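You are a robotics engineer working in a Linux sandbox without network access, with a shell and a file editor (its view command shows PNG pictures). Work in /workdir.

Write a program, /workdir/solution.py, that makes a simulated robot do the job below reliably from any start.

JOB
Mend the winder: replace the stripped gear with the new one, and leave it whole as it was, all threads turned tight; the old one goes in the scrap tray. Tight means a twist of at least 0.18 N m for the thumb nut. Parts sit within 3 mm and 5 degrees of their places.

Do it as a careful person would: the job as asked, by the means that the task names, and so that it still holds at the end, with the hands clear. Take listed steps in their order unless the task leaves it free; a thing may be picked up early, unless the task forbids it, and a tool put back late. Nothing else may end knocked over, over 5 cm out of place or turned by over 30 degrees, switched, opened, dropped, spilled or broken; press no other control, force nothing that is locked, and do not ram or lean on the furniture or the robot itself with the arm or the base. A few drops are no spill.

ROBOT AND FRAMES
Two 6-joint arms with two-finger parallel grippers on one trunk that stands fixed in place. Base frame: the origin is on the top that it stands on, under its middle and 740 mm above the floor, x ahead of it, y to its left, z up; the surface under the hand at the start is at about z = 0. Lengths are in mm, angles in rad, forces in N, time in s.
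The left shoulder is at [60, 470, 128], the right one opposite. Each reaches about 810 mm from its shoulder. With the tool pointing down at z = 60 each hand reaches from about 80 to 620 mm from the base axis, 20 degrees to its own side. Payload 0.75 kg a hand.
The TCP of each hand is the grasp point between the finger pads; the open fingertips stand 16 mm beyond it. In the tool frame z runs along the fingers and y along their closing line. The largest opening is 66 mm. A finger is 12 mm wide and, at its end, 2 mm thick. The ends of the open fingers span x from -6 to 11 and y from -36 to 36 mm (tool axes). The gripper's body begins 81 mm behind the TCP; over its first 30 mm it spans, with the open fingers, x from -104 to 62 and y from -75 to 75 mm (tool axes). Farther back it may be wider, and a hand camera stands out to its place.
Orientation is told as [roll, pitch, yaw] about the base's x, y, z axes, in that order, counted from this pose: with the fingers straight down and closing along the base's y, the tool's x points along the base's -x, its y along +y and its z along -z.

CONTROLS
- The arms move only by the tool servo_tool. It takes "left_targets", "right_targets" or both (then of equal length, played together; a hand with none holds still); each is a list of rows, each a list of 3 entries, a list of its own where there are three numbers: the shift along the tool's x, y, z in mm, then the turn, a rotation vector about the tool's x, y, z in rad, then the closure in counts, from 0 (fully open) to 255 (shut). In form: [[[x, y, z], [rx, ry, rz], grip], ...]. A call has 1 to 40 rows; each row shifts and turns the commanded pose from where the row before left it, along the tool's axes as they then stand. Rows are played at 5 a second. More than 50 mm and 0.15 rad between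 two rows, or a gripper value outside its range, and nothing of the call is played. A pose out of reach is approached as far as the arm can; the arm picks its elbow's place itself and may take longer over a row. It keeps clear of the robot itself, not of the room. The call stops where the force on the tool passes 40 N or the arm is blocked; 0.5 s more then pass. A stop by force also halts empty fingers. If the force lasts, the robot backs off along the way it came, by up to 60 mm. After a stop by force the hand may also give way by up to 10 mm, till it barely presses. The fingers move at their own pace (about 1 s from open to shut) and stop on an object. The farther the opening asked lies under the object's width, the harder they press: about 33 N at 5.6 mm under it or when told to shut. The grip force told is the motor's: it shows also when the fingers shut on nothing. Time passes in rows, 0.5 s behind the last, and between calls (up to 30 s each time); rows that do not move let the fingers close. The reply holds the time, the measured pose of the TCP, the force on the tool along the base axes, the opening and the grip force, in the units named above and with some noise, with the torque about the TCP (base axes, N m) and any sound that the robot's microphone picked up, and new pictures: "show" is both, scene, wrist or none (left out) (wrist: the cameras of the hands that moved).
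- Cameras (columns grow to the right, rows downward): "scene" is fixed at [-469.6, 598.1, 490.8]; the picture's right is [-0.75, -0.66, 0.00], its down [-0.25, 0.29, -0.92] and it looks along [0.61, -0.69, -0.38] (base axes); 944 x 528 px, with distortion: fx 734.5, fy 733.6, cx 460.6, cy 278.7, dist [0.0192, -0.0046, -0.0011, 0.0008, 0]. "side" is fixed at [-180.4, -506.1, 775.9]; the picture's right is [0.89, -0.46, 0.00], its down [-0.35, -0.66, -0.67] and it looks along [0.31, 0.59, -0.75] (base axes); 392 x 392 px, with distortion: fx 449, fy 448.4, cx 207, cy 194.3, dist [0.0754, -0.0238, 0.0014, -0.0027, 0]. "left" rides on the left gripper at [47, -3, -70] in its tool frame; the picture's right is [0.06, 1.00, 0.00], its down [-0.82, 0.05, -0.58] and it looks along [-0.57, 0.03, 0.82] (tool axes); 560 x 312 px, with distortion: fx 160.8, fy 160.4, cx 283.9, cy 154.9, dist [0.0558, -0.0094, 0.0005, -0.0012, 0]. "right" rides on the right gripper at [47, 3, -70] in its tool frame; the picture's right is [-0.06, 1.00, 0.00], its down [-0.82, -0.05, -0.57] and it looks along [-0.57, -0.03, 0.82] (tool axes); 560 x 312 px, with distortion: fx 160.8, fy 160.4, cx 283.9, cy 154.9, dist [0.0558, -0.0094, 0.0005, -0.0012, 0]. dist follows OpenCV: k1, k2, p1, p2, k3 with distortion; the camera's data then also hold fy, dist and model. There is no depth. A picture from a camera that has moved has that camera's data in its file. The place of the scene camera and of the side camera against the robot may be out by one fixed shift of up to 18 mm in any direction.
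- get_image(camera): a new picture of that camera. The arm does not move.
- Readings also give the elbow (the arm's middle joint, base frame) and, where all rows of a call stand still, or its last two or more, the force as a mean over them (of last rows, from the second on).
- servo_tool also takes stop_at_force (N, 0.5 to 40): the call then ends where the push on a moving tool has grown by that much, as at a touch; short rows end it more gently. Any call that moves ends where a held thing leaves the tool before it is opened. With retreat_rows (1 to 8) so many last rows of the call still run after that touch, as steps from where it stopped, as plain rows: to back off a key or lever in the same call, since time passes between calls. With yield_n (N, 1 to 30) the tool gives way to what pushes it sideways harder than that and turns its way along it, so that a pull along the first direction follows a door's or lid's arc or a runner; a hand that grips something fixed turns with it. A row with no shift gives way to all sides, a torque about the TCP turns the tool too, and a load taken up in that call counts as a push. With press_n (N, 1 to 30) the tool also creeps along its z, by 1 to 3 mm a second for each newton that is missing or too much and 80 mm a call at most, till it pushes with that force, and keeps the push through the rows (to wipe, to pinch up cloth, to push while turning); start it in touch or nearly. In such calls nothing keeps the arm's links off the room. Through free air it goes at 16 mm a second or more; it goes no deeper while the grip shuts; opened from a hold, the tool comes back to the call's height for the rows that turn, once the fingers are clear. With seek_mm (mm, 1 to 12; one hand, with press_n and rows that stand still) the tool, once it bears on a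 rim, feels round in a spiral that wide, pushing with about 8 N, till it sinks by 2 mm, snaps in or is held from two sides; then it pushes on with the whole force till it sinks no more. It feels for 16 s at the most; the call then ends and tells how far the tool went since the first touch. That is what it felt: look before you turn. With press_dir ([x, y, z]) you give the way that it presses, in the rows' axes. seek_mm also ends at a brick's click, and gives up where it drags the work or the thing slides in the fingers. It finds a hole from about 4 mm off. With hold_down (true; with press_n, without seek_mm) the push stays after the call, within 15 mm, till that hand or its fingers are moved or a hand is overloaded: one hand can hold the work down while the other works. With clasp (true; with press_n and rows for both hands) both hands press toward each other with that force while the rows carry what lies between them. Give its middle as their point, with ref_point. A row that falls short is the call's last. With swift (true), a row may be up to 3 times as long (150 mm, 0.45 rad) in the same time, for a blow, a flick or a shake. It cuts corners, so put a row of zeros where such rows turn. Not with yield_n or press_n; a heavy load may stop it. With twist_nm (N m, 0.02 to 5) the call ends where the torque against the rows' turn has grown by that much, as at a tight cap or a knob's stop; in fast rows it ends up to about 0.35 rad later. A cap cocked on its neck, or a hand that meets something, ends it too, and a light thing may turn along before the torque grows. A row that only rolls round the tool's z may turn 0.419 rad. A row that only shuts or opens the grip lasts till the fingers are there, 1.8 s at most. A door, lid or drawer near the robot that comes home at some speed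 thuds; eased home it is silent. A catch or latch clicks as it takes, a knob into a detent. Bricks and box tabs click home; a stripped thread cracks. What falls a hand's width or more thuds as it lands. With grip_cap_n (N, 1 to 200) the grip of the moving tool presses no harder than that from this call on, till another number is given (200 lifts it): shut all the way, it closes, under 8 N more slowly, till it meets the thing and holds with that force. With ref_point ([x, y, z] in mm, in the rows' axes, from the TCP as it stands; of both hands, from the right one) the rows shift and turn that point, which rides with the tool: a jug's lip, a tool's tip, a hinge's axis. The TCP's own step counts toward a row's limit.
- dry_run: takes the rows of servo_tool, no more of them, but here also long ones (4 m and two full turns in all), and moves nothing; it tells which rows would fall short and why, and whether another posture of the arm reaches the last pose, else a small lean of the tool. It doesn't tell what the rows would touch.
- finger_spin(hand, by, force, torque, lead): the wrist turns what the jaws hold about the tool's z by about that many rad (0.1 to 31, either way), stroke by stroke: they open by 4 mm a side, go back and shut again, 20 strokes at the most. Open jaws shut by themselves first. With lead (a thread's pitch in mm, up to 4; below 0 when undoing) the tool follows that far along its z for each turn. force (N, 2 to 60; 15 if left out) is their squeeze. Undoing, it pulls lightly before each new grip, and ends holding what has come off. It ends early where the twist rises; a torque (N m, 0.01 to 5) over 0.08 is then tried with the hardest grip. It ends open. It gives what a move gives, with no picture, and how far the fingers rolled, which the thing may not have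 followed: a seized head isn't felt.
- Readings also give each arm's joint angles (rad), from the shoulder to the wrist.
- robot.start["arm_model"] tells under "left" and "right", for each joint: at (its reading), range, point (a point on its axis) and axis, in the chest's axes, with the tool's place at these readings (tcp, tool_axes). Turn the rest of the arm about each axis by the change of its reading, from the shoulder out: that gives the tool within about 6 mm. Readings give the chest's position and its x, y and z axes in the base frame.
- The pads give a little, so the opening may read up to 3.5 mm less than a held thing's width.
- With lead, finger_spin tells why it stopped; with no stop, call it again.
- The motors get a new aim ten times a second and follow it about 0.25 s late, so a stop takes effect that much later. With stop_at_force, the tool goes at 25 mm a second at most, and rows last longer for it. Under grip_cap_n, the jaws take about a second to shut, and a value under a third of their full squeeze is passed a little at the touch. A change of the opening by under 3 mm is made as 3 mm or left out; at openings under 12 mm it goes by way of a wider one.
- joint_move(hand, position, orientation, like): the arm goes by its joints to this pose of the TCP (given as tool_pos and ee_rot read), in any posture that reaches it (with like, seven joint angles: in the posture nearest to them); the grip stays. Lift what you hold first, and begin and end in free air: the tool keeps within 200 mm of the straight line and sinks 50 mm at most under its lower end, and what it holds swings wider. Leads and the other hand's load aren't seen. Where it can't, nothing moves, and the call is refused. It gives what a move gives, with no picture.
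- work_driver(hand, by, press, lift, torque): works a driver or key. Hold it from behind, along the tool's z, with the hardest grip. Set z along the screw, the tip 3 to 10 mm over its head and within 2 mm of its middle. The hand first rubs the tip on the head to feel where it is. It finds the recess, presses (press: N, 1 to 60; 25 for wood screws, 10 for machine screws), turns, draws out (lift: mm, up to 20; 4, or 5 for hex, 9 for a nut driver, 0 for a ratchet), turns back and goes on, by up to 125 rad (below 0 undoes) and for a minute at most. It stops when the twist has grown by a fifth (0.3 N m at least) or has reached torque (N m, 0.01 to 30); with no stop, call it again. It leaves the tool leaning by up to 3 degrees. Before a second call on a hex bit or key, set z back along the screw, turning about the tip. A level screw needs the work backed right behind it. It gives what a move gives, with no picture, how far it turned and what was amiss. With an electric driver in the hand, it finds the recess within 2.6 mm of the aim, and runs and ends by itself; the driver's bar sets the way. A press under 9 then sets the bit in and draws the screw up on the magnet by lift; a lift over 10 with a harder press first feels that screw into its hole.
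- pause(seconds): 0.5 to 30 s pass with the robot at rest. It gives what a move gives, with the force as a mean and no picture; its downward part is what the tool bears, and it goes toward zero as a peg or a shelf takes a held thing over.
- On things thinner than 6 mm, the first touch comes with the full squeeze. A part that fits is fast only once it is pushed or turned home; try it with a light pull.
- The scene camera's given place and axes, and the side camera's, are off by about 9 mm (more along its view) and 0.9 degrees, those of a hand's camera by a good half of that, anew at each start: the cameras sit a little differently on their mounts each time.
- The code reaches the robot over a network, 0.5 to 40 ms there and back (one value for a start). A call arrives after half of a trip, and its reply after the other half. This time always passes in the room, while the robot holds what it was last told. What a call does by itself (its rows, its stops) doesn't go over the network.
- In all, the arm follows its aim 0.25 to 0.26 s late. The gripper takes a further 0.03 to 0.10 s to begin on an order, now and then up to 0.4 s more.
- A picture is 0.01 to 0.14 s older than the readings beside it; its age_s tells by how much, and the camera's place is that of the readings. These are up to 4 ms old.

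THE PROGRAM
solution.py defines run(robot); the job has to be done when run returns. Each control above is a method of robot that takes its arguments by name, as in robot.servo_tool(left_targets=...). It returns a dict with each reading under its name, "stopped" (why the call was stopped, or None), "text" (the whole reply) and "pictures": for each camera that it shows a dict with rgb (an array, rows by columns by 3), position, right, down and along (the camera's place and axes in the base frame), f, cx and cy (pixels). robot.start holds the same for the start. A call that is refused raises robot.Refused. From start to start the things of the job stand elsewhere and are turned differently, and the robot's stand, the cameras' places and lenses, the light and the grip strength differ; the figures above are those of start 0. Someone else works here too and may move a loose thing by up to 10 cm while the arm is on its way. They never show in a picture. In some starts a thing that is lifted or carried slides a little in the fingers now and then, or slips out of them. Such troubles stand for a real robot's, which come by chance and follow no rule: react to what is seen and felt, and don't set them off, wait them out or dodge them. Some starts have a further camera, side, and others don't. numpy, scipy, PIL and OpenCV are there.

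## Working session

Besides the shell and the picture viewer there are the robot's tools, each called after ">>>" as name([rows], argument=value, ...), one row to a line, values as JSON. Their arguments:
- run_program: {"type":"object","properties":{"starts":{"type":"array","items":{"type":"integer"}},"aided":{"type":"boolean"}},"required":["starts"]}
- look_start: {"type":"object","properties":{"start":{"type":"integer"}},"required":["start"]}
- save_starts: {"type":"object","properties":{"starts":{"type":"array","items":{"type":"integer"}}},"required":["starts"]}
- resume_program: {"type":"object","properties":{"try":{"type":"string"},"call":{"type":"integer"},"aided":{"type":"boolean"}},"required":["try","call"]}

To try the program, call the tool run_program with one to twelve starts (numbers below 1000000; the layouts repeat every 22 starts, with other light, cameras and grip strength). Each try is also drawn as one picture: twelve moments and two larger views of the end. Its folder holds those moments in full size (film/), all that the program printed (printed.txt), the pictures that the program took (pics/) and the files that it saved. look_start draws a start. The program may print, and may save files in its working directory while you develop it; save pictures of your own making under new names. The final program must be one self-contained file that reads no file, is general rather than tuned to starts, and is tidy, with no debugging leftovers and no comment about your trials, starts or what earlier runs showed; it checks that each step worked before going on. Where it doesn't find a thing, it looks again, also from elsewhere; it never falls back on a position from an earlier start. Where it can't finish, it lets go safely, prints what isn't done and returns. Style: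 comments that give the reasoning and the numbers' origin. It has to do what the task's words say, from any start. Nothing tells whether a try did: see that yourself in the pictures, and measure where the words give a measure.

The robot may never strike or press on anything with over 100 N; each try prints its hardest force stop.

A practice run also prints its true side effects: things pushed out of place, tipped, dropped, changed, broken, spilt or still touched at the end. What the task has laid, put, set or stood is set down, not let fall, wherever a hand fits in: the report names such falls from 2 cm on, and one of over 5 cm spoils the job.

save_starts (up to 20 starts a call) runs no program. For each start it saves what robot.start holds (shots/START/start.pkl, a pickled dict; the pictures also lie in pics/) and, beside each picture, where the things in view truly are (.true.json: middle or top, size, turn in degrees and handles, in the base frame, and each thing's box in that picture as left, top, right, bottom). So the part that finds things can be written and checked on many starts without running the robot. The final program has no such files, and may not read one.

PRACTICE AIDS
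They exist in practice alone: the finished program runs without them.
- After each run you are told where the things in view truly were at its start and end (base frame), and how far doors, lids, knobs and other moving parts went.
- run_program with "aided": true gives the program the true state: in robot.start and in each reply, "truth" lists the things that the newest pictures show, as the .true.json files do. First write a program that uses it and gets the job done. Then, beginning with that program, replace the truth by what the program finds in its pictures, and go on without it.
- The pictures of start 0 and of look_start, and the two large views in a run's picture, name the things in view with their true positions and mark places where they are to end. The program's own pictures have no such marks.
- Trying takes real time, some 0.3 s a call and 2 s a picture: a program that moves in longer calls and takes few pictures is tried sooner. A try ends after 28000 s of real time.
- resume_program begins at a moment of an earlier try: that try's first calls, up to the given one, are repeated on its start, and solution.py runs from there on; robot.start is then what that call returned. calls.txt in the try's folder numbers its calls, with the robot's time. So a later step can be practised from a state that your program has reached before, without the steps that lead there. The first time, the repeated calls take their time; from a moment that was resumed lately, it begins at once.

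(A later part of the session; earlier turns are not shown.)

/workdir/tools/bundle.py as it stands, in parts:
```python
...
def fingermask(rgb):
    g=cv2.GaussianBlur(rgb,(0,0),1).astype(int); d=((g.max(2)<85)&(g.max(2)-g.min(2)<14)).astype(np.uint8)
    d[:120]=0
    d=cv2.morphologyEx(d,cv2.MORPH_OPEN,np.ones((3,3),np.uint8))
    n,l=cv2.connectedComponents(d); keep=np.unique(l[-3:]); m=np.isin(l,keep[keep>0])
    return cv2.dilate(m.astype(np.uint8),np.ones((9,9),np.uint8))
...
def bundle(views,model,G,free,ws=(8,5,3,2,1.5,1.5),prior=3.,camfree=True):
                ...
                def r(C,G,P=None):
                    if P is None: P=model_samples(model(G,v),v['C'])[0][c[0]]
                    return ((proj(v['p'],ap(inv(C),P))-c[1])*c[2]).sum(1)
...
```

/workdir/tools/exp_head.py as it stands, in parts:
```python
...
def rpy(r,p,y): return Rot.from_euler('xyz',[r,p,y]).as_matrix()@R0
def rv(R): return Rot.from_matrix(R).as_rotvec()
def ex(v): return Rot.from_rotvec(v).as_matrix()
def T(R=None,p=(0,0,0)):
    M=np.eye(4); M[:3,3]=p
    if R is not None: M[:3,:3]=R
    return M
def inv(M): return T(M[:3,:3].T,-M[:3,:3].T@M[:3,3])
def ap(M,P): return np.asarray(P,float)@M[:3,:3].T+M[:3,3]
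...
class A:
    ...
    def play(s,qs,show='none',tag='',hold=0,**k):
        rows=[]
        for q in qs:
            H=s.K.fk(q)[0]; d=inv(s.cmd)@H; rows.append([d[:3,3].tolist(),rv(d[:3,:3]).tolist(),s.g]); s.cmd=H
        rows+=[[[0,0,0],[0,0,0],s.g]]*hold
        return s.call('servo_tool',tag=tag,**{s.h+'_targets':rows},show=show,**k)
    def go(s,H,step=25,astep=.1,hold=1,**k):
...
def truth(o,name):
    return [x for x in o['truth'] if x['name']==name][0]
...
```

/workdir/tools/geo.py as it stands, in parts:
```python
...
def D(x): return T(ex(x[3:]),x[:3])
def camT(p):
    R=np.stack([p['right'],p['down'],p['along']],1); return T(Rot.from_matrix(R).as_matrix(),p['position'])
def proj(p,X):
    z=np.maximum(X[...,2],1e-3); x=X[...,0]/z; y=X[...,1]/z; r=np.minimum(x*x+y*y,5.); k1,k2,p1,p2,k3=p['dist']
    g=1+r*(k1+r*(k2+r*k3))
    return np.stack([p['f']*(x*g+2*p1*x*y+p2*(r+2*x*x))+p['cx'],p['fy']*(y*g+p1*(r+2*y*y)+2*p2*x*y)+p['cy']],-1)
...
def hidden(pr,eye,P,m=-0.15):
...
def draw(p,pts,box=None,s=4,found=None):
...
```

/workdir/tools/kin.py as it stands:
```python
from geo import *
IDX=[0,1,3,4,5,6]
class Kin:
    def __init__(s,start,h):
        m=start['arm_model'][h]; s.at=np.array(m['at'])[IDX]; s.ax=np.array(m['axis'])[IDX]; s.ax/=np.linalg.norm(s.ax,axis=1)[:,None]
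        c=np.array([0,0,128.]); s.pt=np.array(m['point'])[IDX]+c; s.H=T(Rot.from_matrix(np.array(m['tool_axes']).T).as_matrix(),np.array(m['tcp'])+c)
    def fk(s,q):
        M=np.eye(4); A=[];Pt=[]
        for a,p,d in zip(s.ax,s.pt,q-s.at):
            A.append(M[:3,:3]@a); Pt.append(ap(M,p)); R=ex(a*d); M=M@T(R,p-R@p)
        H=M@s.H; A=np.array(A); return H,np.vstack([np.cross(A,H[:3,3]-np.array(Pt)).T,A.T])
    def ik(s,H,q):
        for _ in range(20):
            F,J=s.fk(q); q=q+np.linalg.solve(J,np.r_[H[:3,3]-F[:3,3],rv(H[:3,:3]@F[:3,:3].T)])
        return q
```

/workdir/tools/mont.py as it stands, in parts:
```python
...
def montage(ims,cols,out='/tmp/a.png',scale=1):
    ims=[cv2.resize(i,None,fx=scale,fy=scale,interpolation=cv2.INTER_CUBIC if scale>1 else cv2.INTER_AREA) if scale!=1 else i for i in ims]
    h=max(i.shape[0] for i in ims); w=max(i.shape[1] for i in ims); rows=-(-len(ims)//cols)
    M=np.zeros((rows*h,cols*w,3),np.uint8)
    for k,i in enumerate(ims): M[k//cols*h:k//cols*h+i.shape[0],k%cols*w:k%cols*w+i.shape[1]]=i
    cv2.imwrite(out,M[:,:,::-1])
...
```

```bash
cd /workdir; cat > tools/an1.py <<'EOF'
from kin import *
import pickle,sys
L=pickle.load(open(sys.argv[1]+'/log.pkl','rb')); K=Kin(L[0]['out'],'left')
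np.set_printoptions(precision=1,linewidth=200,formatter={'float':lambda x:'%5.0f'%x})
qp=None
for i,e in enumerate(L):
    o=e['out']
    if 'left_tool_pos' not in o or 'cmd' not in e: continue
    q=np.array(o['left_joint angles'])[IDX]; H=T(rpy(*o['left_ee_rot']),o['left_tool_pos']); F,J=K.fk(q)
    qm=K.ik(H,q); qc=K.ik(e['cmd'],q); tau=np.r_[J[:3,:3].T@np.array(o['left_ft_force'])/1000, J[3:,3:].T@o['left_ft_torque']]
    print('%2d'%(i),'e',(qc-qm)*1000,'dq',(qm-(qm if qp is None else qp))*1000,'tau',tau*100); qp=qm
EOF
python3 tools/an1.py runs/004_start7 | head -42
```

```text
 1 e [   -1     8     7     1    -8    -5] dq [    0     0     0     0     0     0] tau [   29  -188  -203   -11    35     9]
 2 e [   -2     6    -5     1    -8    -4] dq [  411   249   -87   -11  -171   411] tau [  -34    55   374    11    36    -7]
 3 e [   -5     4     7     3    -7    -6] dq [  -23    10   179     5  -184   -28] tau [   39  -223  -247    -9    33     3]
 4 e [   -6     6     7     5    -4    -5] dq [   -2     3    92    -0  -101    -2] tau [   30  -220  -236    -4    37     1]
 5 e [   -4     6     0     6     8    -3] dq [   -2     0     0     0     2    -0] tau [   61   -55   -47     6   -32     4]
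 6 e [    1     6     1     0     3     0] dq [   -1     1    -1     7     6    -2] tau [   12   -11   113     8   -37     2]
 7 e [   -3     3    -5     2    -3    -4] dq [  -59    71   -83    -8    14   -58] tau [   -2   138   475     9   -37     4]
 8 e [    4   -25     5     1    -2     1] dq [   58   -72    85     2   -22    60] tau [  -16   -48  -468   -11    31    -3]
 9 e [   -0   -10    -8     6     2    -5] dq [    6    -1    -0    -4    -1     7] tau [  -26    92   176     7    -6     0]
10 e [   -6   -10    -6     4     2   -10] dq [   -1    -0    -3     1     2    -1] tau [    6   191   336    11   -35    -1]
11 e [   -0   -28    11     5    -4     0] dq [   65   -60    67     1    -5    58] tau [  -34   -55  -456    -8    38    -2]
12 e [   -6     7    -9     5     1    -4] dq [  -68    58   -63     2     7   -68] tau [   50   127   485    -3   -33     2]
13 e [   -4     7   -10     3    -1     1] dq [   -0     1    -1     0    -0     3] tau [   36    29   348    -7    33    -6]
14 e [   -3     7   -11     3    -0     1] dq [   -1     1    -1     0    -0     1] tau [   19    26   344    -4    33    -5]
15 e [   -5   -19     4     4    -2    -6] dq [  -65   -77    82    -1    -9   -63] tau [  -11   -58  -479    -4    37     4]
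16 e [    2     7   -10     5     5    -1] dq [   63    78   -83     1     7    65] tau [  -20   152   504    -6   -34    -3]
17 e [    0    -8    -2     3     4    -5] dq [    4     0    -0     0     3    -2] tau [    7     9  -136    -6   -15     5]
18 e [   -6    -7     6     3    -3    -1] dq [   -1    -1     1     0     3    -1] tau [   20   -10   -70    -4   -30     5]
19 e [    0     3    -5     3    -1    -2] dq [   56    77   -92     0    15    59] tau [  -32   130   487    -1   -34    -5]
20 e [  -10   -25     8     3    -4    -9] dq [  -53   -72    90    -0   -17   -54] tau [   26   -49  -467     7    32     5]
21 e [   -7   -25     5     2    -2    -7] dq [   -6    -4     5     1    -3    -6] tau [   63   -33  -430     7    13     3]
22 e [    0    -9    -9     1     5    -2] dq [    2    -2     1    -2    -3     2] tau [  -13   109    84    10     5    -7]
23 e [   -3     5    11     5   -10    -4] dq [   -1     6    26    -1   -27    -0] tau [   -6  -226  -216     7    27     4]
24 e [   -3   -26    -5     5     2    -4] dq [   -0    -3   -33     1    34    -1] tau [  -46   267   222     9   -36    -0]
25 e [   -0   -25     6     2    -4    -4] dq [    1    -3     7     1    -6     3] tau [  -28   -69  -481     8    35    -1]
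26 e [   -1     5    -5     3     1    -5] dq [   -3     1    -4    -3     5    -4] tau [    9   140   485    -6   -33     2]
27 e [   -6   -27     9     5    -5    -4] dq [ -106   -34   192     1  -160  -107] tau [   35   -15  -426    -1    31    -0]
28 e [    1   -22     3     3     2    -2] dq [    0    -7     9     0    -4     0] tau [  -21   -42  -442    -0    22    -3]
29 e [   -5   -20     3    -2     8    -5] dq [ -221  -144   148     4    -9  -219] tau [   39     7  -395    -7   -29    -1]
30 e [    1     5    -5    -5     4    -0] dq [    2     2    -2     0     9    -3] tau [  -27    74   248     6   -32     4]
31 e [    5     3    -9     1     8     6] dq [  259    92  -121    -9    30  1057] tau [  -21   116   459    -9   -34    -7]
32 e [    1   -22    -4     5     2    -2] dq [    8    -0    -8     5     8    15] tau [  -34   225   239   -10   -39    -2]
33 e [   -2   -21     7     5    -4     2] dq [   -7    -2     0    -5    -7   641] tau [  -11   -12  -360     7    13    -2]
34 e [    5     4     9     4    -2     5] dq [   -0     0     2     6     6    -2] tau [  -45   -97  -108    -8   -32    -6]
35 e [    4     8   -11     4     9    -5] dq [   71    46  -147    -1    92  -679] tau [   -8   157   496    -8   -34     3]
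36 e [   -1     7    -8     4     2    -2] dq [    1     4    -8    -1    15     1] tau [  -20   157   475     4   -33     2]
37 e [   -2    -7     4     2    -5    -6] dq [   -2    -1     6     2    -4 -1400] tau [   23   -54  -185    -8    15     7]
38 e [    0    -7    -2     4    -5    -5] dq [    1     0   -11    -3     3    -2] tau [  -22   189   380     7   -35     4]
39 e [    0    -8    10     4    -6    -5] dq [   -0     0     2     0    -3  -799] tau [   -2   -93  -253    -6    -3     3]
40 e [    0    -6     9     2    -6    -0] dq [    0    -2     5     1    -2     0] tau [   -5  -106  -296    -9    18     5]
41 e [   -2   -22     8     2    -5    -3] dq [  -67   -39   182     0  -140   -68] tau [   49   -78  -501     7    38     5]
42 e [    1   -23    -3     1    -2    -1] dq [   -0     0    -1     0     1     8] tau [  -19   188    36     6   -33     4]
```

```bash
cd /workdir; cat > tools/an2.py <<'EOF'
from kin import *
import pickle,sys
for run in ['004_start7','004_start5','004_start13']:
    L=pickle.load(open('runs/'+run+'/log.pkl','rb')); K=Kin(L[0]['out'],'left'); E=[];Y=[];Y2=[]
    for i,e in enumerate(L):
        o=e['out']
        if 'left_tool_pos' not in o or 'cmd' not in e: continue
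        q=np.array(o['left_joint angles'])[IDX]; H=T(rpy(*o['left_ee_rot']),o['left_tool_pos']); F,J=K.fk(q)
        qm=K.ik(H,q); qc=K.ik(e['cmd'],q); E.append((qc-qm)); f=np.array(o['left_ft_force'])/1000
        Jw=J[:3]+np.cross(J[3:].T,-200*H[:3,2]).T
        Y.append(np.r_[Jw[:,:3].T@f,J[3:,3:].T@o['left_ft_torque']])
    E=np.array(E);Y=np.array(Y); A=np.c_[E,np.ones(len(E))]; c=np.linalg.lstsq(A,Y,rcond=None)[0]
    np.set_printoptions(precision=2); print(c.T,(A@c-Y).std(0),Y.std(0))
EOF
python3 tools/an2.py
cat > tools/cal5.py <<'EOF'
from bundle import *
from kin import *
import pickle
I=np.eye(4)
G=dict(bx0=-57.,bx1=57.,by0=-124,by1=124,bz=16,cz=44.5,br=13.3,bz1=59,nr=13.1,nz=71,hr=12,hz0=64,hz1=84,sr=7,fr=27,fz0=71,fz1=74,kr0=18,kr1=15,kz=139,ur=13,aw=7,az0=75,az1=80,ay=112,py=102.5,pr=9.4,pz=111,cx=44,cy0=-74,cy1=104)
def model(g,v=None):
    return [(pr,I) for pr in[('box',g['bx0'],g['bx1'],g['by0'],g['by1'],0,g['bz']),('box',-g['cx'],g['cx'],g['cy0'],g['cy1'],g['bz'],g['cz']),('cyl',0,0,g['cz'],g['br'],g['bz1'],g['br']),('cyl',0,0,59,g['nr'],g['nz'],g['nr']),
     ('cyl',0,60,g['hz0'],g['hr'],g['hz1'],g['hr']),('cyl',0,60,g['cz'],g['sr'],g['hz0'],g['sr']),('cyl',0,-45,g['fz0'],g['fr'],g['fz1'],g['fr']),('cyl',0,-45,g['fz1'],g['kr0'],g['kz'],g['kr1']),('cyl',0,-45,58,g['ur'],g['fz0'],g['ur']),
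     ('box',-g['aw'],g['aw'],60,g['ay'],g['az0'],g['az1']),('cyl',0,g['py'],g['az1'],g['pr'],g['pz'],g['pr'])]]
def coarse(p,C,M,mask):
    # region score on teal/wood samples
    im=cv2.GaussianBlur(p['rgb'],(0,0),1).astype(np.float32); s=im.sum(2)+20; teal=np.clip((np.minimum(im[...,1],im[...,2])-im[...,0])/s/.1,0,1); wood=np.clip((im[...,0]-im[...,2])/s/.15,0,1)
    best=None
    gx,gy=np.meshgrid(np.arange(-75,76,5.),np.arange(-140,141,5.)); gx=gx.ravel();gy=gy.ravel()
    cov=(abs(gx)<44)&(gy>-74)&(gy<104); pl=(abs(gx)<57)&(abs(gy)<124); P=np.c_[gx,gy,np.where(cov,44.5,16)]
    ok=np.ones(len(P),bool)
    for pr,B in M: ok&=~hidden(pr,C[:3,3],P+[0,0,.5])
    P=P[ok];cov=cov[ok];pl=pl[ok]
    def sc(x):
        u=proj(p,ap(inv(T(ex(x[3:])@C[:3,:3],C[:3,3]+x[:3])),P)).astype(np.float32); f=lambda a:cv2.remap(a,u[:,:1],u[:,1:],1)[:,0]
        t,w=f(teal),f(wood); return -(np.where(cov,t-w,np.where(pl,w-t,-w-t))).sum()+(x[3:]**2).sum()/.03**2
    from scipy.optimize import minimize
    x=min((np.r_[a,b,c,0,0,0] for a in range(-24,25,6) for b in range(-24,25,6) for c in(-12,0,12)),key=sc)
    S=np.r_[5,5,5,.03,.03,.03]; r=minimize(lambda y:sc(y*S),x/S,method='Powell',options=dict(xtol=.05,ftol=1e-4)); x=r.x*S
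    return T(ex(x[3:])@C[:3,:3],C[:3,3]+x[:3])
if __name__=='__main__':
  views=[]
  for run in ['004_start5','004_start13','004_start7']:
    L=pickle.load(open('runs/'+run+'/log.pkl','rb')); c=[t for t in L[0]['out']['truth'] if t['name']=='thumb nut'][0]['centre']; W=T(None,[c[0],c[1],0]); K=Kin(L[0]['out'],'left')
    for i,e in enumerate(L[1:],1):
        o=e['out']
        if 'left' in o.get('pictures',{}):
            p=o['pictures']['left']; C0=inv(W)@camT(p); m=fingermask(p['rgb']); H=T(rpy(*o['left_ee_rot']),o['left_tool_pos']); q=K.ik(H,np.array(o['left_joint angles'])[IDX])
            views.append(dict(run=run,i=i,p=p,C=coarse(p,C0,model(G),m),C0=C0,mask=m,W=W,K=K,q=q,H=H,o=o,tag=e['tag']))
  bundle(views,model,G,[],ws=(5,3,2))
  G=bundle(views,model,G,[k for k in G if k not in('cy0','cy1')],ws=(3,2,1.5,1.5))
  for v in views: print(v['run'][9:],v['i'],v['tag'],v['C'][:3,3]-v['C0'][:3,3],np.degrees(rv(v['C'][:3,:3]@v['C0'][:3,:3].T)),len(v['res']),np.median(np.abs(v['res'])).round(2))
  pickle.dump((G,views),open('/tmp/views.pkl','wb'))
EOF
time python3 tools/cal5.py
```

```text
[[ -70.22    5.01   11.68  -19.48   14.29    7.35    0.04]
 [  19.71 -124.75    6.38  -66.79   63.71   -5.01   -0.34]
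 [  29.54   -8.41 -247.84   88.69  -59.59  -11.07   -0.19]
 [  -5.31   -1.27   -4.08   -2.94   -2.61   -1.99   -0.02]
 [  -9.88   -0.81   10.    -13.47  -29.99    5.61   -0.03]
 [  -0.25    0.59    1.83   -2.65   -0.35   -5.24    0.  ]] [0.2  0.34 0.78 0.06 0.23 0.03] [0.3  1.69 1.82 0.07 0.31 0.04]
[[ -45.6     2.75    4.93  -14.61    0.72  -20.13   -0.08]
 [-105.89 -136.48  -30.45  -73.48   28.14   22.68   -0.51]
 [  45.41   10.36 -137.39   69.17   71.27   22.58   -0.21]
 [   0.95   -0.64    1.36   -5.14    2.02   -3.08    0.03]
 [  25.68   -1.96   -1.35  -10.57  -57.54  -25.08   -0.01]
 [   0.5    -0.19    1.     -4.75    0.98   -6.7     0.02]] [0.26 0.49 0.94 0.07 0.23 0.03] [0.35 1.92 1.7  0.07 0.35 0.04]
[[ -54.44    5.01    0.33  -25.37  -27.84  -22.09   -0.11]
 [ -47.66 -135.45  -63.93  -18.73    0.04  -31.6    -0.82]
 [  40.74  -44.56 -424.83   12.4  -305.52   55.4    -0.78]
 [  -9.36    0.36    1.11  -13.66    0.6     8.18    0.15]
 [ -19.51    9.43   65.66  -13.66   38.01  -13.59    0.18]
 [  -1.46    0.51    3.44   -2.06    3.55   -6.86    0.  ]] [0.31 0.39 0.93 0.06 0.25 0.03] [0.37 2.16 1.91 0.07 0.38 0.04]

bx0=-57.44(0.02) bx1=55.12(0.05) by0=-124.58(0.07) by1=124.52(0.04) bz=13.76(0.14) cz=42.99(0.10) br=12.57(0.04) bz1=58.02(0.17) nr=13.04(0.01) nz=70.16(0.11) hr=11.83(0.01) hz0=64.84(0.16) hz1=83.32(0.12) sr=8.15(0.02) fr=27.15(0.01) fz0=71.43(0.11) fz1=72.90(0.11) kr0=17.96(0.02) kr1=15.07(0.02) kz=136.04(0.11) ur=14.17(0.15) aw=6.98(0.01) az0=80.27(0.14) az1=80.49(0.12) ay=111.10(0.06) py=104.38(0.04) pr=9.11(0.02) pz=107.64(0.12) cx=43.86(0.01)
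5 2  [-9.994 -3.809  5.782] [-2.721  2.485 -2.138] 499 0.16
5 6 rep [-10.056  -5.436   5.278] [-2.829  2.319 -1.173] 457 0.17
5 10 rep [-10.051  -5.102   5.195] [-2.828  2.326 -1.226] 461 0.17
5 14 rep [-9.961 -5.454  5.277] [-2.782  2.35  -1.229] 466 0.16
5 18 rep [-10.084  -5.002   5.13 ] [-2.814  2.294 -1.249] 463 0.16
5 22 rep [-10.177  -5.548   5.228] [-2.8    2.337 -1.23 ] 460 0.15
5 26 rep [-9.992 -5.303  5.402] [-2.829  2.277 -1.225] 465 0.15
5 28 var [-10.327  -6.043   4.768] [-2.915  1.817 -0.678] 405 0.16
5 30 var [-10.642  -7.501   4.89 ] [-2.887  1.411 -0.572] 472 0.26
5 32 var [-5.104 -9.063  6.1  ] [-2.999  2.258 -0.693] 330 0.14
5 34 var [-0.067 -8.155  5.295] [-3.131  2.319 -0.734] 264 0.17
5 36 var [-6.182 -8.441  6.556] [-2.962  2.347 -1.065] 400 0.15
5 38 var [-12.336  -0.585   2.771] [-2.796  1.983 -1.088] 412 0.21
5 40 var [-9.972  4.966 -0.106] [-3.009  1.739 -1.026] 355 0.16
5 42 var [-10.244   3.914  -0.112] [-2.93   1.634 -0.511] 444 0.21
5 44 var [-9.828 -5.006  5.454] [-2.609  2.475 -1.471] 460 0.2
5 46 var [-9.281 -3.039  6.115] [-2.607  2.51  -2.182] 455 0.21
5 48 var [-10.343  -4.981   5.734] [-2.6    2.825 -1.249] 340 0.18
5 50 var [-10.241  -4.608   5.247] [-2.898  2.106 -1.642] 414 0.11
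13 2  [ 0.16  -4.396 -3.572] [ 0.127 -1.828 -0.78 ] 465 0.17
13 6 rep [-0.15  -3.03  -4.415] [ 0.156 -2.154 -1.554] 402 0.14
13 10 rep [ 0.074 -3.443 -4.6  ] [ 0.17  -2.191 -1.533] 407 0.15
13 14 rep [-0.099 -3.468 -4.591] [ 0.201 -2.167 -1.533] 412 0.17
13 18 rep [-0.079 -3.431 -4.291] [ 0.196 -2.152 -1.533] 409 0.17
13 22 rep [-0.346 -3.361 -4.471] [ 0.139 -2.223 -1.523] 406 0.16
13 26 rep [-0.304 -3.412 -4.572] [ 0.151 -2.185 -1.527] 407 0.16
13 28 var [ 0.596 -2.867 -4.187] [ 0.311 -1.984 -2.017] 352 0.17
13 30 var [ 1.162 -2.704 -2.228] [ 0.498 -2.029 -2.208] 403 0.32
13 32 var [-1.947 -1.963 -3.672] [-0.12  -2.484 -2.024] 294 0.14
13 34 var [-3.075 -1.945 -2.474] [-0.264 -2.524 -1.936] 228 0.2
13 36 var [-1.646 -2.348 -3.772] [-0.15  -2.274 -1.641] 338 0.16
13 38 var [ 0.22  -4.863 -4.109] [ 0.437 -2.274 -1.557] 368 0.19
13 40 var [-0.048 -6.465 -3.554] [ 0.543 -2.327 -1.62 ] 307 0.18
13 42 var [ 0.501 -6.609 -2.746] [ 0.687 -2.349 -1.986] 382 0.23
13 44 var [-0.506 -3.575 -4.953] [ 0.039 -1.921 -1.072] 452 0.21
7 2  [-2.333  2.49   3.811] [-2.116  0.73   3.343] 465 0.15
7 6 rep [-2.715  1.368  3.301] [-2.087  0.55   3.878] 434 0.15
7 10 rep [-2.525  1.284  3.498] [-2.129  0.551  3.88 ] 421 0.15
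7 14 rep [-2.695  1.032  3.24 ] [-2.121  0.492  3.891] 428 0.14
7 18 rep [-2.742  1.03   3.256] [-2.119  0.495  3.89 ] 429 0.15
7 22 rep [-2.794  1.002  3.319] [-2.132  0.485  3.903] 433 0.15
7 26 rep [-2.603  0.862  3.228] [-2.079  0.532  3.9  ] 423 0.16
7 28 var [-2.29   0.4    2.677] [-2.093  0.229  4.134] 372 0.21
7 30 var [-1.517 -0.849  3.577] [-1.642  0.09   4.246] 428 0.31
7 32 var [-2.303 -0.183  3.638] [-1.699  0.579  4.109] 327 0.18
7 34 var [-2.63  -0.188  3.555] [-1.657  0.766  4.106] 258 0.17
7 36 var [-3.219  0.568  4.407] [-1.84   0.53   3.906] 372 0.14
7 38 var [-2.163  1.259  1.841] [-2.342  0.643  3.891] 392 0.14
7 40 var [-1.312  0.2    0.335] [-2.401  1.062  3.957] 330 0.16
7 42 var [-1.104 -0.613  0.278] [-2.217  0.887  4.156] 418 0.21
7 44 var [-2.182  1.826  3.981] [-2.126  0.907  3.784] 456 0.18
7 46 var [-2.405  2.83   4.547] [-2.103  1.002  3.563] 472 0.17
7 48 var [-1.306  1.661  4.433] [-2.096  1.262  3.798] 331 0.19
7 50 var [-2.046  1.701  3.361] [-2.134  0.609  3.685] 373 0.15
real	0m36.626s
user	1m5.820s
sys	0m0.170s
```

```bash
cd /workdir; cat tools/exp_head.py > solution.py; cat >> solution.py <<'EOF'
def main(robot):
    a=A(robot,'left')
    c=np.array(truth(robot.start,'thumb nut')['centre']); c[2]=0
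    P=lambda x,y,z,yaw=0,r=0,p=0:T(rpy(r,p,yaw),c+[x,y,z])
    a.go(T(rpy(0,0,0),[c[0],a.H[1,3],330]))
    a.go(P(0,20,200))
    q0=a.q.copy(); mid=np.array([-1,-8,0,2,0,-1])/1000
    for j,st in[(0,2),(1,4),(2,2.5),(3,2),(4,2)]:
        a.play([q0+mid],hold=2)
        for k in list(range(1,10))+list(range(8,-10,-1))+list(range(-8,1)):
            q=q0+mid; q[j]+=k*st/1000
            a.play([q],tag=f'j{j} {k*st}')
    for rep in range(4):
        for amp in (1.,1.6):
            a.play([q0+mid+np.array([20,-40,30,0,20,0])/1000*(-1)**rep],hold=1)
            hb=np.array([6,20,12,6,8,6])/1000*amp
            a.play([q0+mid+hb*f*(-1)**k for k,f in enumerate(np.linspace(1.6,0,12))],tag='dither')
    print('done')
EOF
cat > /tmp/v.py <<'EOF'
import sys; sys.path.insert(0,'/workdir/tools')
from cal5 import *
G,views=pickle.load(open('/tmp/views.pkl','rb'))
V={(v['run'][9:],v['i']):v for v in views}
montage([draw(V[i]['p'],V[i]['c'][3],b,4) for i,b in[(('7',30),(60,0,300,170)),(('7',42),(190,0,430,200)),(('7',34),(170,0,410,200)),(('7',28),(100,0,340,170))]],2)
EOF
python3 /tmp/v.py
```

```text
(no output)
```

>>> run_program(starts=[5], aided=true)

```text
start 5: the program crashed; ended at 147 s after 191 calls; force stops 0; side effects: none; picture: runs/005_start5/film.png
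truly, at the start (base frame, mm): drive gear middle [235.0, 160.0, 47.0], turned -90.0 degrees; cone gear middle [235.0, 55.0, 44.0], turned -90.0 degrees; new gear middle [307.0, -101.0, 11.0], turned -74.0 degrees; gear cover middle [235.0, 115.0, 37.0], turned -90.0 degrees; thumb nut middle [235.0, 100.0, 65.0], turned -90.0 degrees; crank middle [235.0, 181.0, 88.0], turned -90.0 degrees; yarn cone middle [235.0, 55.0, 99.0], turned -90.0 degrees; winder scrap top [230.0, 390.0, 4.0], turned -90.0 degrees; scrap tray middle [230.0, 390.0, 11.0], turned -90.0 degrees; leaflet middle [535.0, 228.0, 133.0], turned -79.0 degrees; yarn cake middle [565.0, -405.0, 30.0], turned -180.0 degrees; yarn cake middle [600.0, -510.0, 30.0], turned -180.0 degrees
truly, at the end (base frame, mm): drive gear middle [235.0, 160.0, 47.0], turned -90.0 degrees; cone gear middle [235.0, 55.0, 44.0], turned -90.0 degrees; new gear middle [307.0, -101.0, 11.0], turned -74.0 degrees; gear cover middle [235.0, 115.0, 37.0], turned -90.0 degrees; thumb nut middle [235.0, 100.0, 65.0], turned -90.0 degrees; crank middle [235.0, 181.0, 88.0], turned -90.0 degrees; yarn cone middle [235.0, 55.0, 99.0], turned -90.0 degrees; winder scrap top [230.0, 390.0, 4.0], turned -90.0 degrees; scrap tray middle [230.0, 390.0, 11.0], turned -90.0 degrees; leaflet middle [535.0, 228.0, 133.0], turned -79.0 degrees; yarn cake middle [565.0, -405.0, 30.0], turned -180.0 degrees; yarn cake middle [600.0, -510.0, 30.0], turned -180.0 degrees
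2  want [ 143.77 -181.14  257.25    1.24  -83.18  144.23] qerr [ -4.5  -11.69   8.33   3.11  -6.51  -3.51] perr [-1.   1.7  0.5] band [[-5, 7], [-16, 10], [-11, 2], [-6, 6], [-2, 7], [-5, 7]]
3  want [ 333.24  440.56  -37.12   -2.97 -393.79  331.99] qerr [ 4.92 -1.62  8.81 -6.72 -4.93  4.41] perr [-1.   0.7 -2. ] band [[-5, 3], [-16, 11], [-18, 2], [-6, 6], [2, 7], [-5, 3]]
Traceback (most recent call last):
  File "solution.py", line 66, in run
    try: main(robot)
         ~~~~^^^^^^^
  File "solution.py", line 84, in main
    a.play([q0+mid+hb*f*(-1)**k for k,f in enumerate(np.linspace(1.6,0,12))],tag='dither')
    ~~~~~~^^^^^^^^^^^^^^^^^^^^^^^^^^^^^^^^^^^^^^^^^^^^^^^^^^^^^^^^^^^^^^^^^^^^^^^^^^^^^^^^
  File "solution.py", line 47, in play
    return s.call('servo_tool',tag=tag,**{s.h+'_targets':rows},show=show,**k)
           ~~~~~~^^^^^^^^^^^^^^^^^^^^^^^^^^^^^^^^^^^^^^^^^^^^^^^^^^^^^^^^^^^^
  File "solution.py", line 36, in call
    o=getattr(s.r,name)(**k)
Refused: row 2 steps farther than a row can; nothing moved
```

View /tmp/a.png

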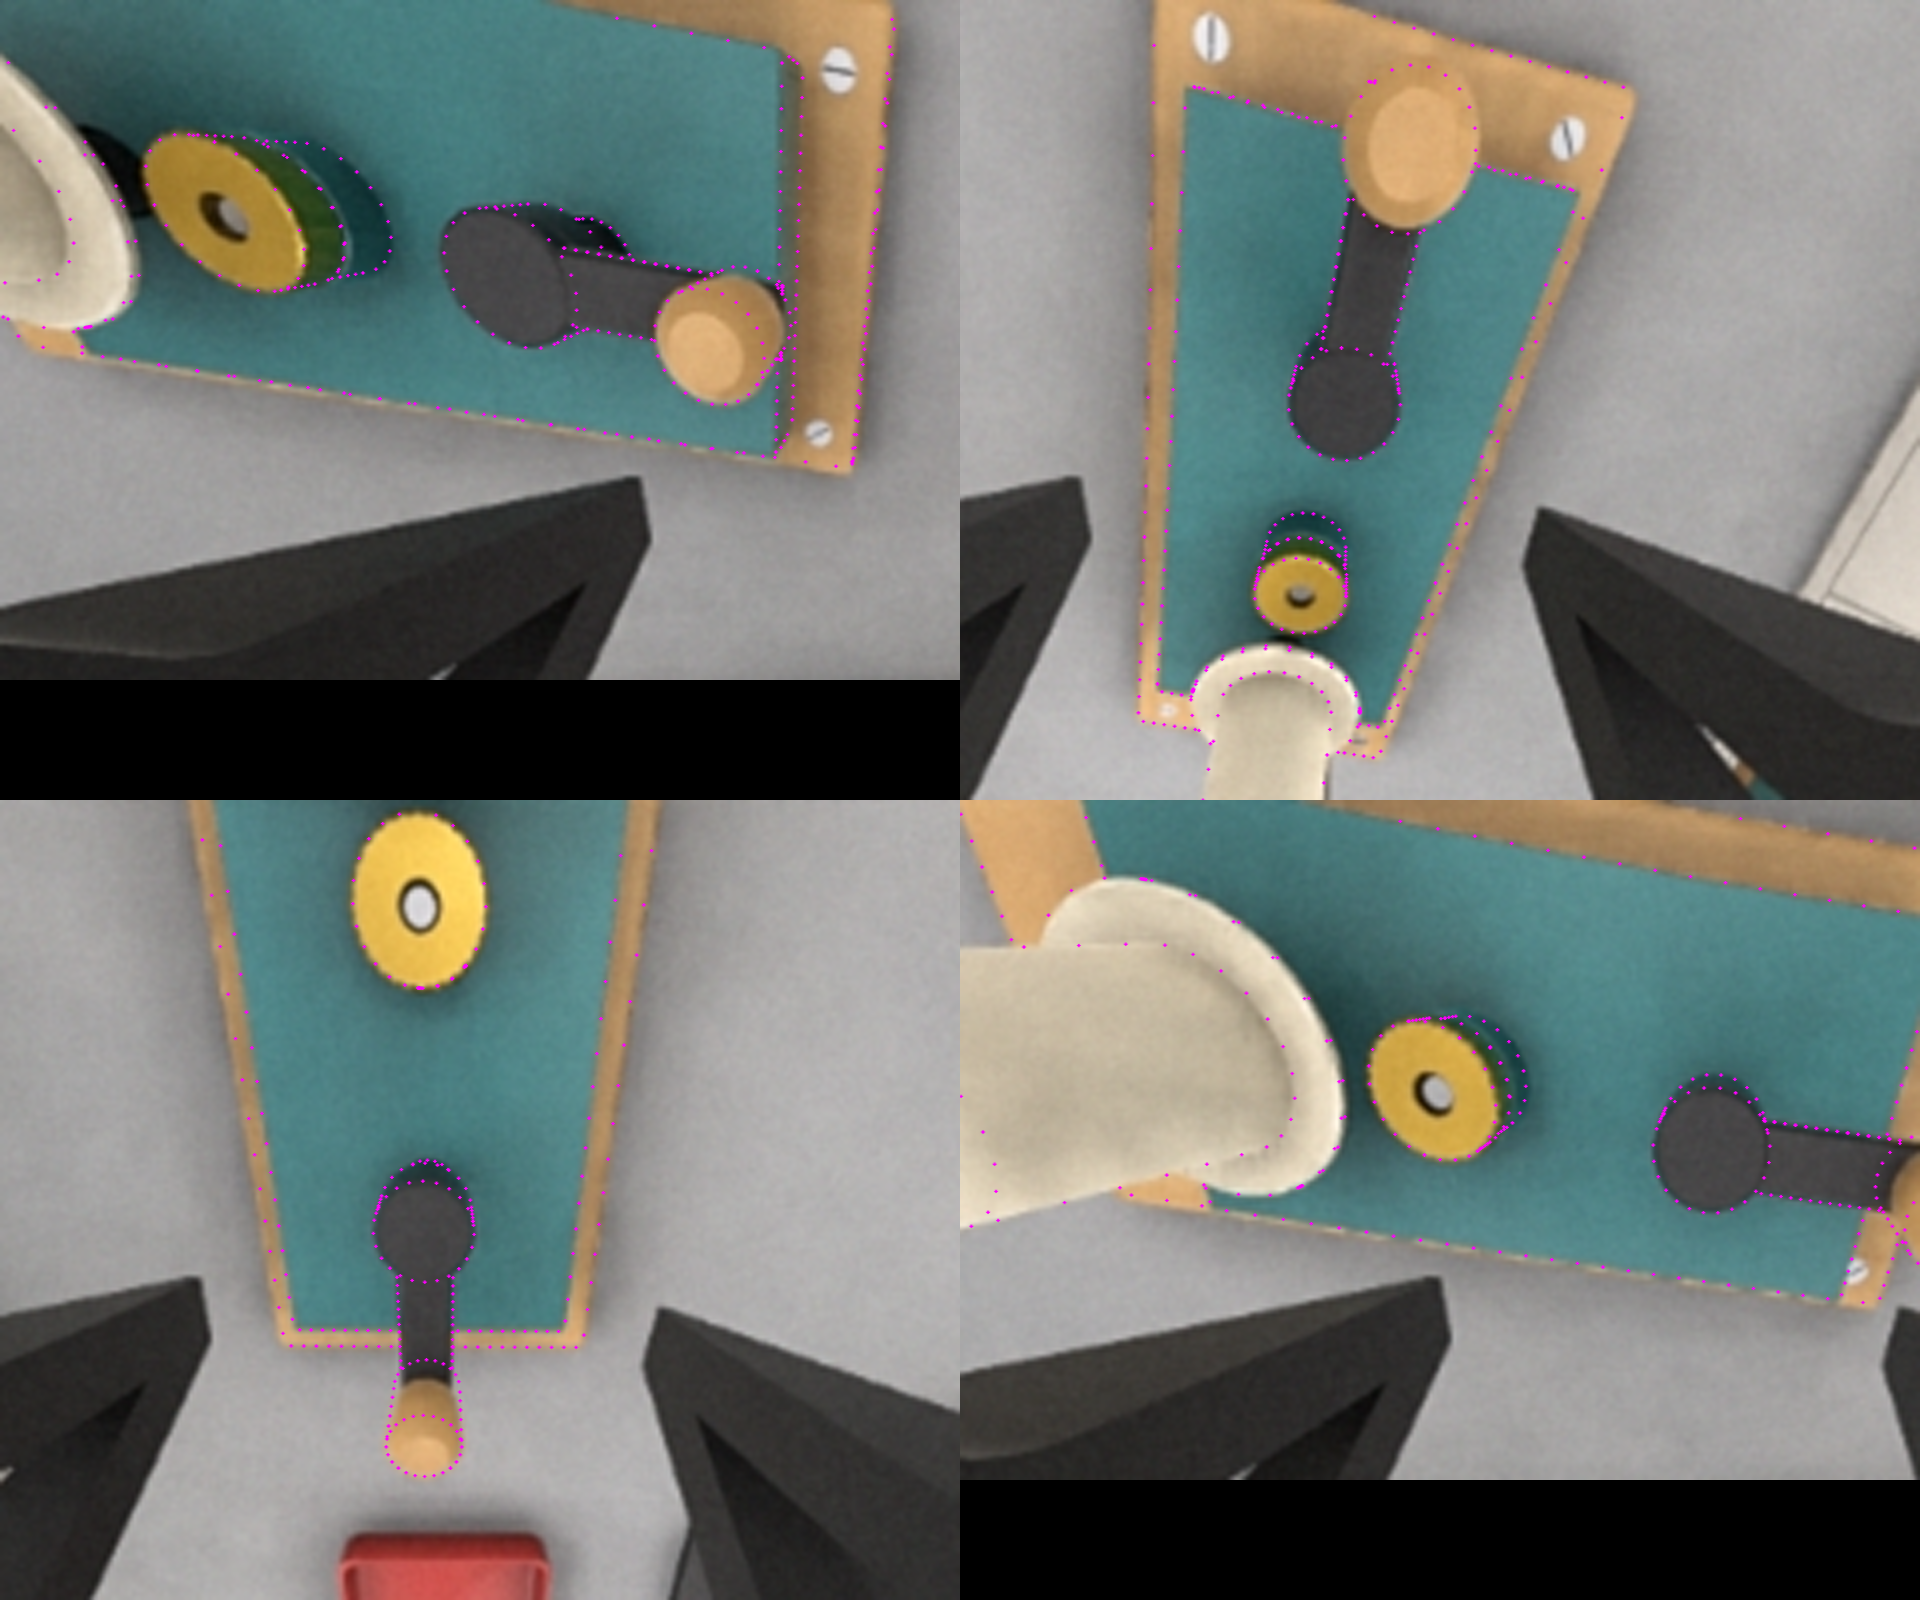

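```bash
cd /workdir; cat > tools/an3.py <<'EOF'
from kin import *
import pickle,sys
L=pickle.load(open('runs/005_start5/log.pkl','rb')); K=Kin(L[0]['out'],'left'); R={}
for i,e in enumerate(L[1:]):
    o=e['out']; q=np.array(o['left_joint angles'])[IDX]; H=T(rpy(*o['left_ee_rot']),o['left_tool_pos']); F,J=K.fk(q)
    qm=K.ik(H,q); qc=K.ik(e['cmd'],q); f=np.array(o['left_ft_force'])/1000; Jw=J[:3]+np.cross(J[3:].T,-200*H[:3,2]).T
    tau=np.r_[Jw[:,:3].T@f,J[3:,3:].T@o['left_ft_torque']]
    if e['tag'].startswith('j'): R.setdefault(int(e['tag'][1]),[]).append((qc,qm,tau))
    elif e['tag']: print(e['tag'],((qc-qm)*1000).round(1))
np.set_printoptions(linewidth=250,formatter={'float':lambda x:'%3.0f'%x})
for j,r in R.items():
    qc,qm,tau=[np.array([x[k] for x in r]) for k in range(3)]; print('joint',j+1); z=qc[-1,j]
    print('c',(qc[:,j]-z)*1000); print('m',(qm[:,j]-z)*1000); print('t',tau[:,j]*(10 if j in(1,2) else 100)); print('others sd',(qm.std(0)*10000), 'mean e',(qc-qm).mean(0)*1000)
EOF
python3 tools/an3.py
```

```text
dither [-3.1 -3.4 -2.3  3.8 -1.4 -4.2]
joint 1
c [  2   4   6   8  10  12  14  16  18  16  14  12  10   8   6   4   2  -0  -2  -4  -6  -8 -10 -12 -14 -16 -18 -16 -14 -12 -10  -8  -6  -4  -2   0]
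m [  1   1   2   9  11  12  13  14  16  16  17  17  16  13   9   9   8   4   3  -0  -1  -2  -5  -7  -8 -10 -12 -12 -12 -12 -12 -11 -10  -6  -6  -2]
t [  2 -18 -32 -70 -21  -8 -46 -29  -6  -2  10  36  41  41  23  34  21  -2 -11  27  25  26  58  58  12  38  24  63  22 -33  -8 -44 -50 -57 -43 -44]
others sd [101   5  12  17  13  15] mean e [ -2  -7   1   5  -3  -1]
joint 2
c [  4   8  12  16  20  24  28  32  36  32  28  24  20  16  12   8   4   0  -4  -8 -12 -16 -20 -24 -28 -32 -36 -32 -28 -24 -20 -16 -12  -8  -4   0]
m [  7   7   7   7  14  15  21  22  28  29  28  29  29  29  28  28  28  23  23  20  15  13   8   3  -3  -4  -8  -9  -9 -10 -10  -9  -9 -10  -9 -10]
t [ -3 -12 -13 -17 -15 -17 -22 -20 -22 -15  -6  -1   4  15  14  21  20  23  32  34  31  35  29  29  30  37  32  30  17  18  13   2   7  -7 -11 -17]
others sd [ 10 149  16  18  15   8] mean e [ -2 -10  -1   6  -1  -5]
joint 3
c [  3   5   8  10  12  15  18  20  22  20  18  15  12  10   8   5   3   0  -3  -5  -7 -10 -13 -15 -17 -20 -22 -20 -17 -15 -12 -10  -7  -5  -3   0]
m [  2   2   2   3   3   5  12  18  21  18  18  18  18  16  13  11  10   5   1   0  -1  -1  -2  -9 -14 -15 -16 -15 -16 -15 -16 -15 -15  -8  -7   2]
t [ 15   1 -19 -21  -5 -12 -20 -19  -8  -1  17   1  10  24  23  24  21  25  18  18  16   5  15  20  22   5  19   9  -6  -8   9  -5 -13  -5 -19 -19]
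others sd [  3  12 120  14  17   8] mean e [ -2   2  -1   6  -3  -5]
joint 4
c [  2   4   6   8  10  12  14  16  18  16  14  12  10   8   6   4   2   0  -2  -4  -6  -8 -10 -12 -14 -16 -18 -16 -14 -12 -10  -8  -6  -4  -2   0]
m [ -2  -2  -2  -2  -2   2   2   2  11  11   8   8   8   4   4   4   0   0  -4  -4  -7  -7 -13 -14 -18 -18 -22 -22 -22 -22 -20 -20 -20  -9  -9  -9]
t [ -9  -6 -11  -8  -9  -9  -9 -10 -13 -11   7   7   8   7   7   7   9   8   5   8   9  10   8  10   8  11  10  10   6   6  -5  -8  -5  -7 -10  -7]
others sd [  6   8  10 104  14   7] mean e [ -3  -1  -1   6  -1  -5]
joint 5
c [  2   4   6   8  10  12  14  16  18  16  14  12  10   8   6   4   2   0  -2  -4  -6  -8 -10 -12 -14 -16 -18 -16 -14 -12 -10  -8  -6  -4  -2   0]
m [  3   3   2   2   6   6   9   9   9  11  10  10  10  11  11  12   7   5   5   5   0  -1  -2  -5  -6  -6  -7  -7  -7  -7  -7  -8  -8  -3  -3  -3]
t [  1 -27 -16 -15 -42 -40 -38 -41 -27 -15 -26 -37 -42  -4  -9 -12  38  31  40   5  37  36  42  43  41  28  21  24  24  28  27  34  33 -38 -34 -21]
others sd [  5   7  16  11  68   5] mean e [ -3  -3  -0   6  -2  -4]
```

```bash
cd /workdir; cat > tools/cal6.py <<'EOF'
from cal5 import *
G,views=pickle.load(open('/tmp/views.pkl','rb'))
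G.update(bx0=-57,bx1=57,bz=16,cz=44.5,nz=71,hz1=84,kz=139,fz0=71,fz1=74,az0=76,az1=81)
m2=lambda g,v:[m for i,m in enumerate(model(g)) if i!=10]
G=bundle(views,m2,G,['bx0','by0','by1','cz','nr','br','hr','hz1','fr','fz1','kr0','kr1','kz','az1','cx'],ws=(3,2,1.5,1.5,1))
for run in ['004_start5','004_start13','004_start7']:
    V=[v for v in views if v['run']==run]; X0=inv(V[0]['H'])@camT(V[0]['p'])
    def grav(K,q):
        H,J=K.fk(q); w=H[:3,3]-150*H[:3,2]; Jw=J[:3]+np.cross(J[3:].T,-150*H[:3,2]).T; return Jw[2]/400
    for mode in (0,1):
        def res(x,full=False):
            r=[]
            for v in V:
                C=inv(v['W'])@v['K'].fk(v['q']+x[:6]+mode*x[12:18]*grav(v['K'],v['q']))[0]@X0@D(x[6:12]); E=inv(C)@v['C']
                tip=ap(v['C'],[0,0,100])-ap(C,[0,0,100])
                r.append(np.r_[tip,rv(v['C'][:3,:3]@C[:3,:3].T)*150])
            return np.array(r) if full else np.r_[np.ravel(r)/.3,x[:6]/.04,x[6:9]/5,x[9:12]/.006,x[12:]/.03]
        s=least_squares(res,np.zeros(18),loss='soft_l1'); r=res(s.x,True); print(run,mode,'dq',np.degrees(s.x[:6]),'X',s.x[6:9],np.degrees(s.x[9:12]),'sag',np.degrees(s.x[12:])); print('   rms',np.sqrt((r**2).mean(0)),'max',np.abs(r).max(0))
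    print(np.c_[[v['i'] for v in V],r].round(1)[::2])
EOF
python3 tools/cal6.py
```

```text
bx0=-57.26(0.02) by0=-123.48(0.04) by1=123.59(0.03) cz=43.16(0.05) nr=12.94(0.01) br=12.51(0.04) hr=11.83(0.01) hz1=83.17(0.08) fr=27.10(0.01) fz1=73.34(0.07) kr0=17.97(0.02) kr1=15.06(0.02) kz=136.17(0.07) az1=80.19(0.07) cx=43.85(0.01)
004_start5 0 dq [-0.567 -0.97   0.671  3.429 -1.387 -1.974] X [-5.17  -5.885 -3.505] [0.039 0.228 0.233] sag [0. 0. 0. 0. 0. 0.]
   rms [0.324 0.363 0.738 0.218 0.349 0.126] max [0.775 1.116 2.809 0.565 0.731 0.312]
004_start5 1 dq [-0.568 -1.888  1.808  3.416 -1.253 -1.963] X [-5.327 -6.441 -2.541] [0.067 0.259 0.255] sag [ 0.    -0.852  1.666  0.026 -0.028 -0.   ]
   rms [0.287 0.391 0.303 0.272 0.326 0.123] max [0.779 1.165 0.709 0.793 0.686 0.306]
[[ 2.   0.3 -0.2  0.4  0.1  0.3  0.1]
 [10.   0.1 -0.  -0.1 -0.1  0.2 -0.1]
 [18.   0.1  0.2  0.2 -0.   0.2  0. ]
 [26.   0.1 -0.1 -0.  -0.1  0.2 -0. ]
 [30.  -0.1  0.4 -0.3 -0.   0.3 -0.1]
 [34.  -0.1 -0.6 -0.4  0.5 -0.  -0. ]
 [38.  -0.5 -0.   0.1 -0.1 -0.6  0.1]
 [42.  -0.4 -0.4 -0.7 -0.2 -0.4  0. ]
 [46.   0.3  1.2 -0.5 -0.8 -0.7  0.2]
 [50.   0.2  0.4  0.1 -0.1  0.2 -0. ]]
004_start13 0 dq [ 1.016  0.751 -0.241 -2.497 -0.848 -0.451] X [ 0.085  2.264 -0.725] [0.305 0.057 0.052] sag [0. 0. 0. 0. 0. 0.]
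   rms [0.296 0.244 0.47  0.266 0.267 0.079] max [0.802 0.824 1.176 0.708 0.743 0.177]
004_start13 1 dq [ 1.015  0.961 -0.445 -2.498 -0.86  -0.451] X [ 0.119  2.341 -0.842] [0.305 0.052 0.048] sag [-0.     0.175 -0.281 -0.011  0.002  0.   ]
   rms [0.299 0.237 0.432 0.295 0.269 0.079] max [0.804 0.801 1.089 0.815 0.738 0.176]
[[ 2.   0.1 -0.   0.8  0.2  0.5 -0. ]
 [10.  -0.   0.1  0.  -0.  -0.1 -0. ]
 [18.   0.1  0.   0.   0.2 -0.1  0. ]
 [26.   0.1  0.2  0.1 -0.1  0.   0. ]
 [30.  -0.7  0.  -0.1 -0.8 -0.4 -0. ]
 [34.   0.1 -0.2 -0.1 -0.1  0.1 -0. ]
 [38.  -0.1 -0.  -0.1  0.5  0.1  0. ]
 [42.  -0.4 -0.8 -1.1  0.  -0.1  0.2]]
004_start7 0 dq [-0.465 -0.725  0.266  2.012 -0.437  3.122] X [ 4.276 -0.502  0.095] [-0.34  -0.101 -0.146] sag [0. 0. 0. 0. 0. 0.]
   rms [0.262 0.31  0.378 0.299 0.247 0.175] max [0.513 1.086 1.028 0.738 0.733 0.375]
004_start7 1 dq [-0.471 -1.127  1.391  2.011 -0.251  3.123] X [ 4.262 -1.076  0.927] [-0.336 -0.099 -0.144] sag [ 0.    -0.434  1.734 -0.022 -0.008  0.   ]
   rms [0.28  0.297 0.281 0.321 0.254 0.175] max [0.549 1.077 0.764 0.782 0.764 0.374]
[[ 2.   0.5  0.2  0.2  0.1  0.   0.3]
 [10.  -0.  -0.1  0.  -0.  -0.  -0.1]
 [18.   0.1  0.1  0.1 -0.1 -0.   0.2]
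 [26.  -0.3 -0.2 -0.1 -0.1  0.1  0.2]
 [30.   0.4  1.1 -0.1  0.2  0.2 -0.2]
 [34.  -0.3 -0.2 -0.8  0.8 -0.   0.2]
 [38.  -0.5  0.1 -0.  -0.3 -0.4 -0. ]
 [42.  -0.3 -0.2 -0.   0.1 -0.2 -0.2]
 [46.  -0.5  0.1 -0.3 -0.7 -0.4  0.2]
 [50.   0.5  0.2 -0.2  0.2  0.3 -0.1]]
```

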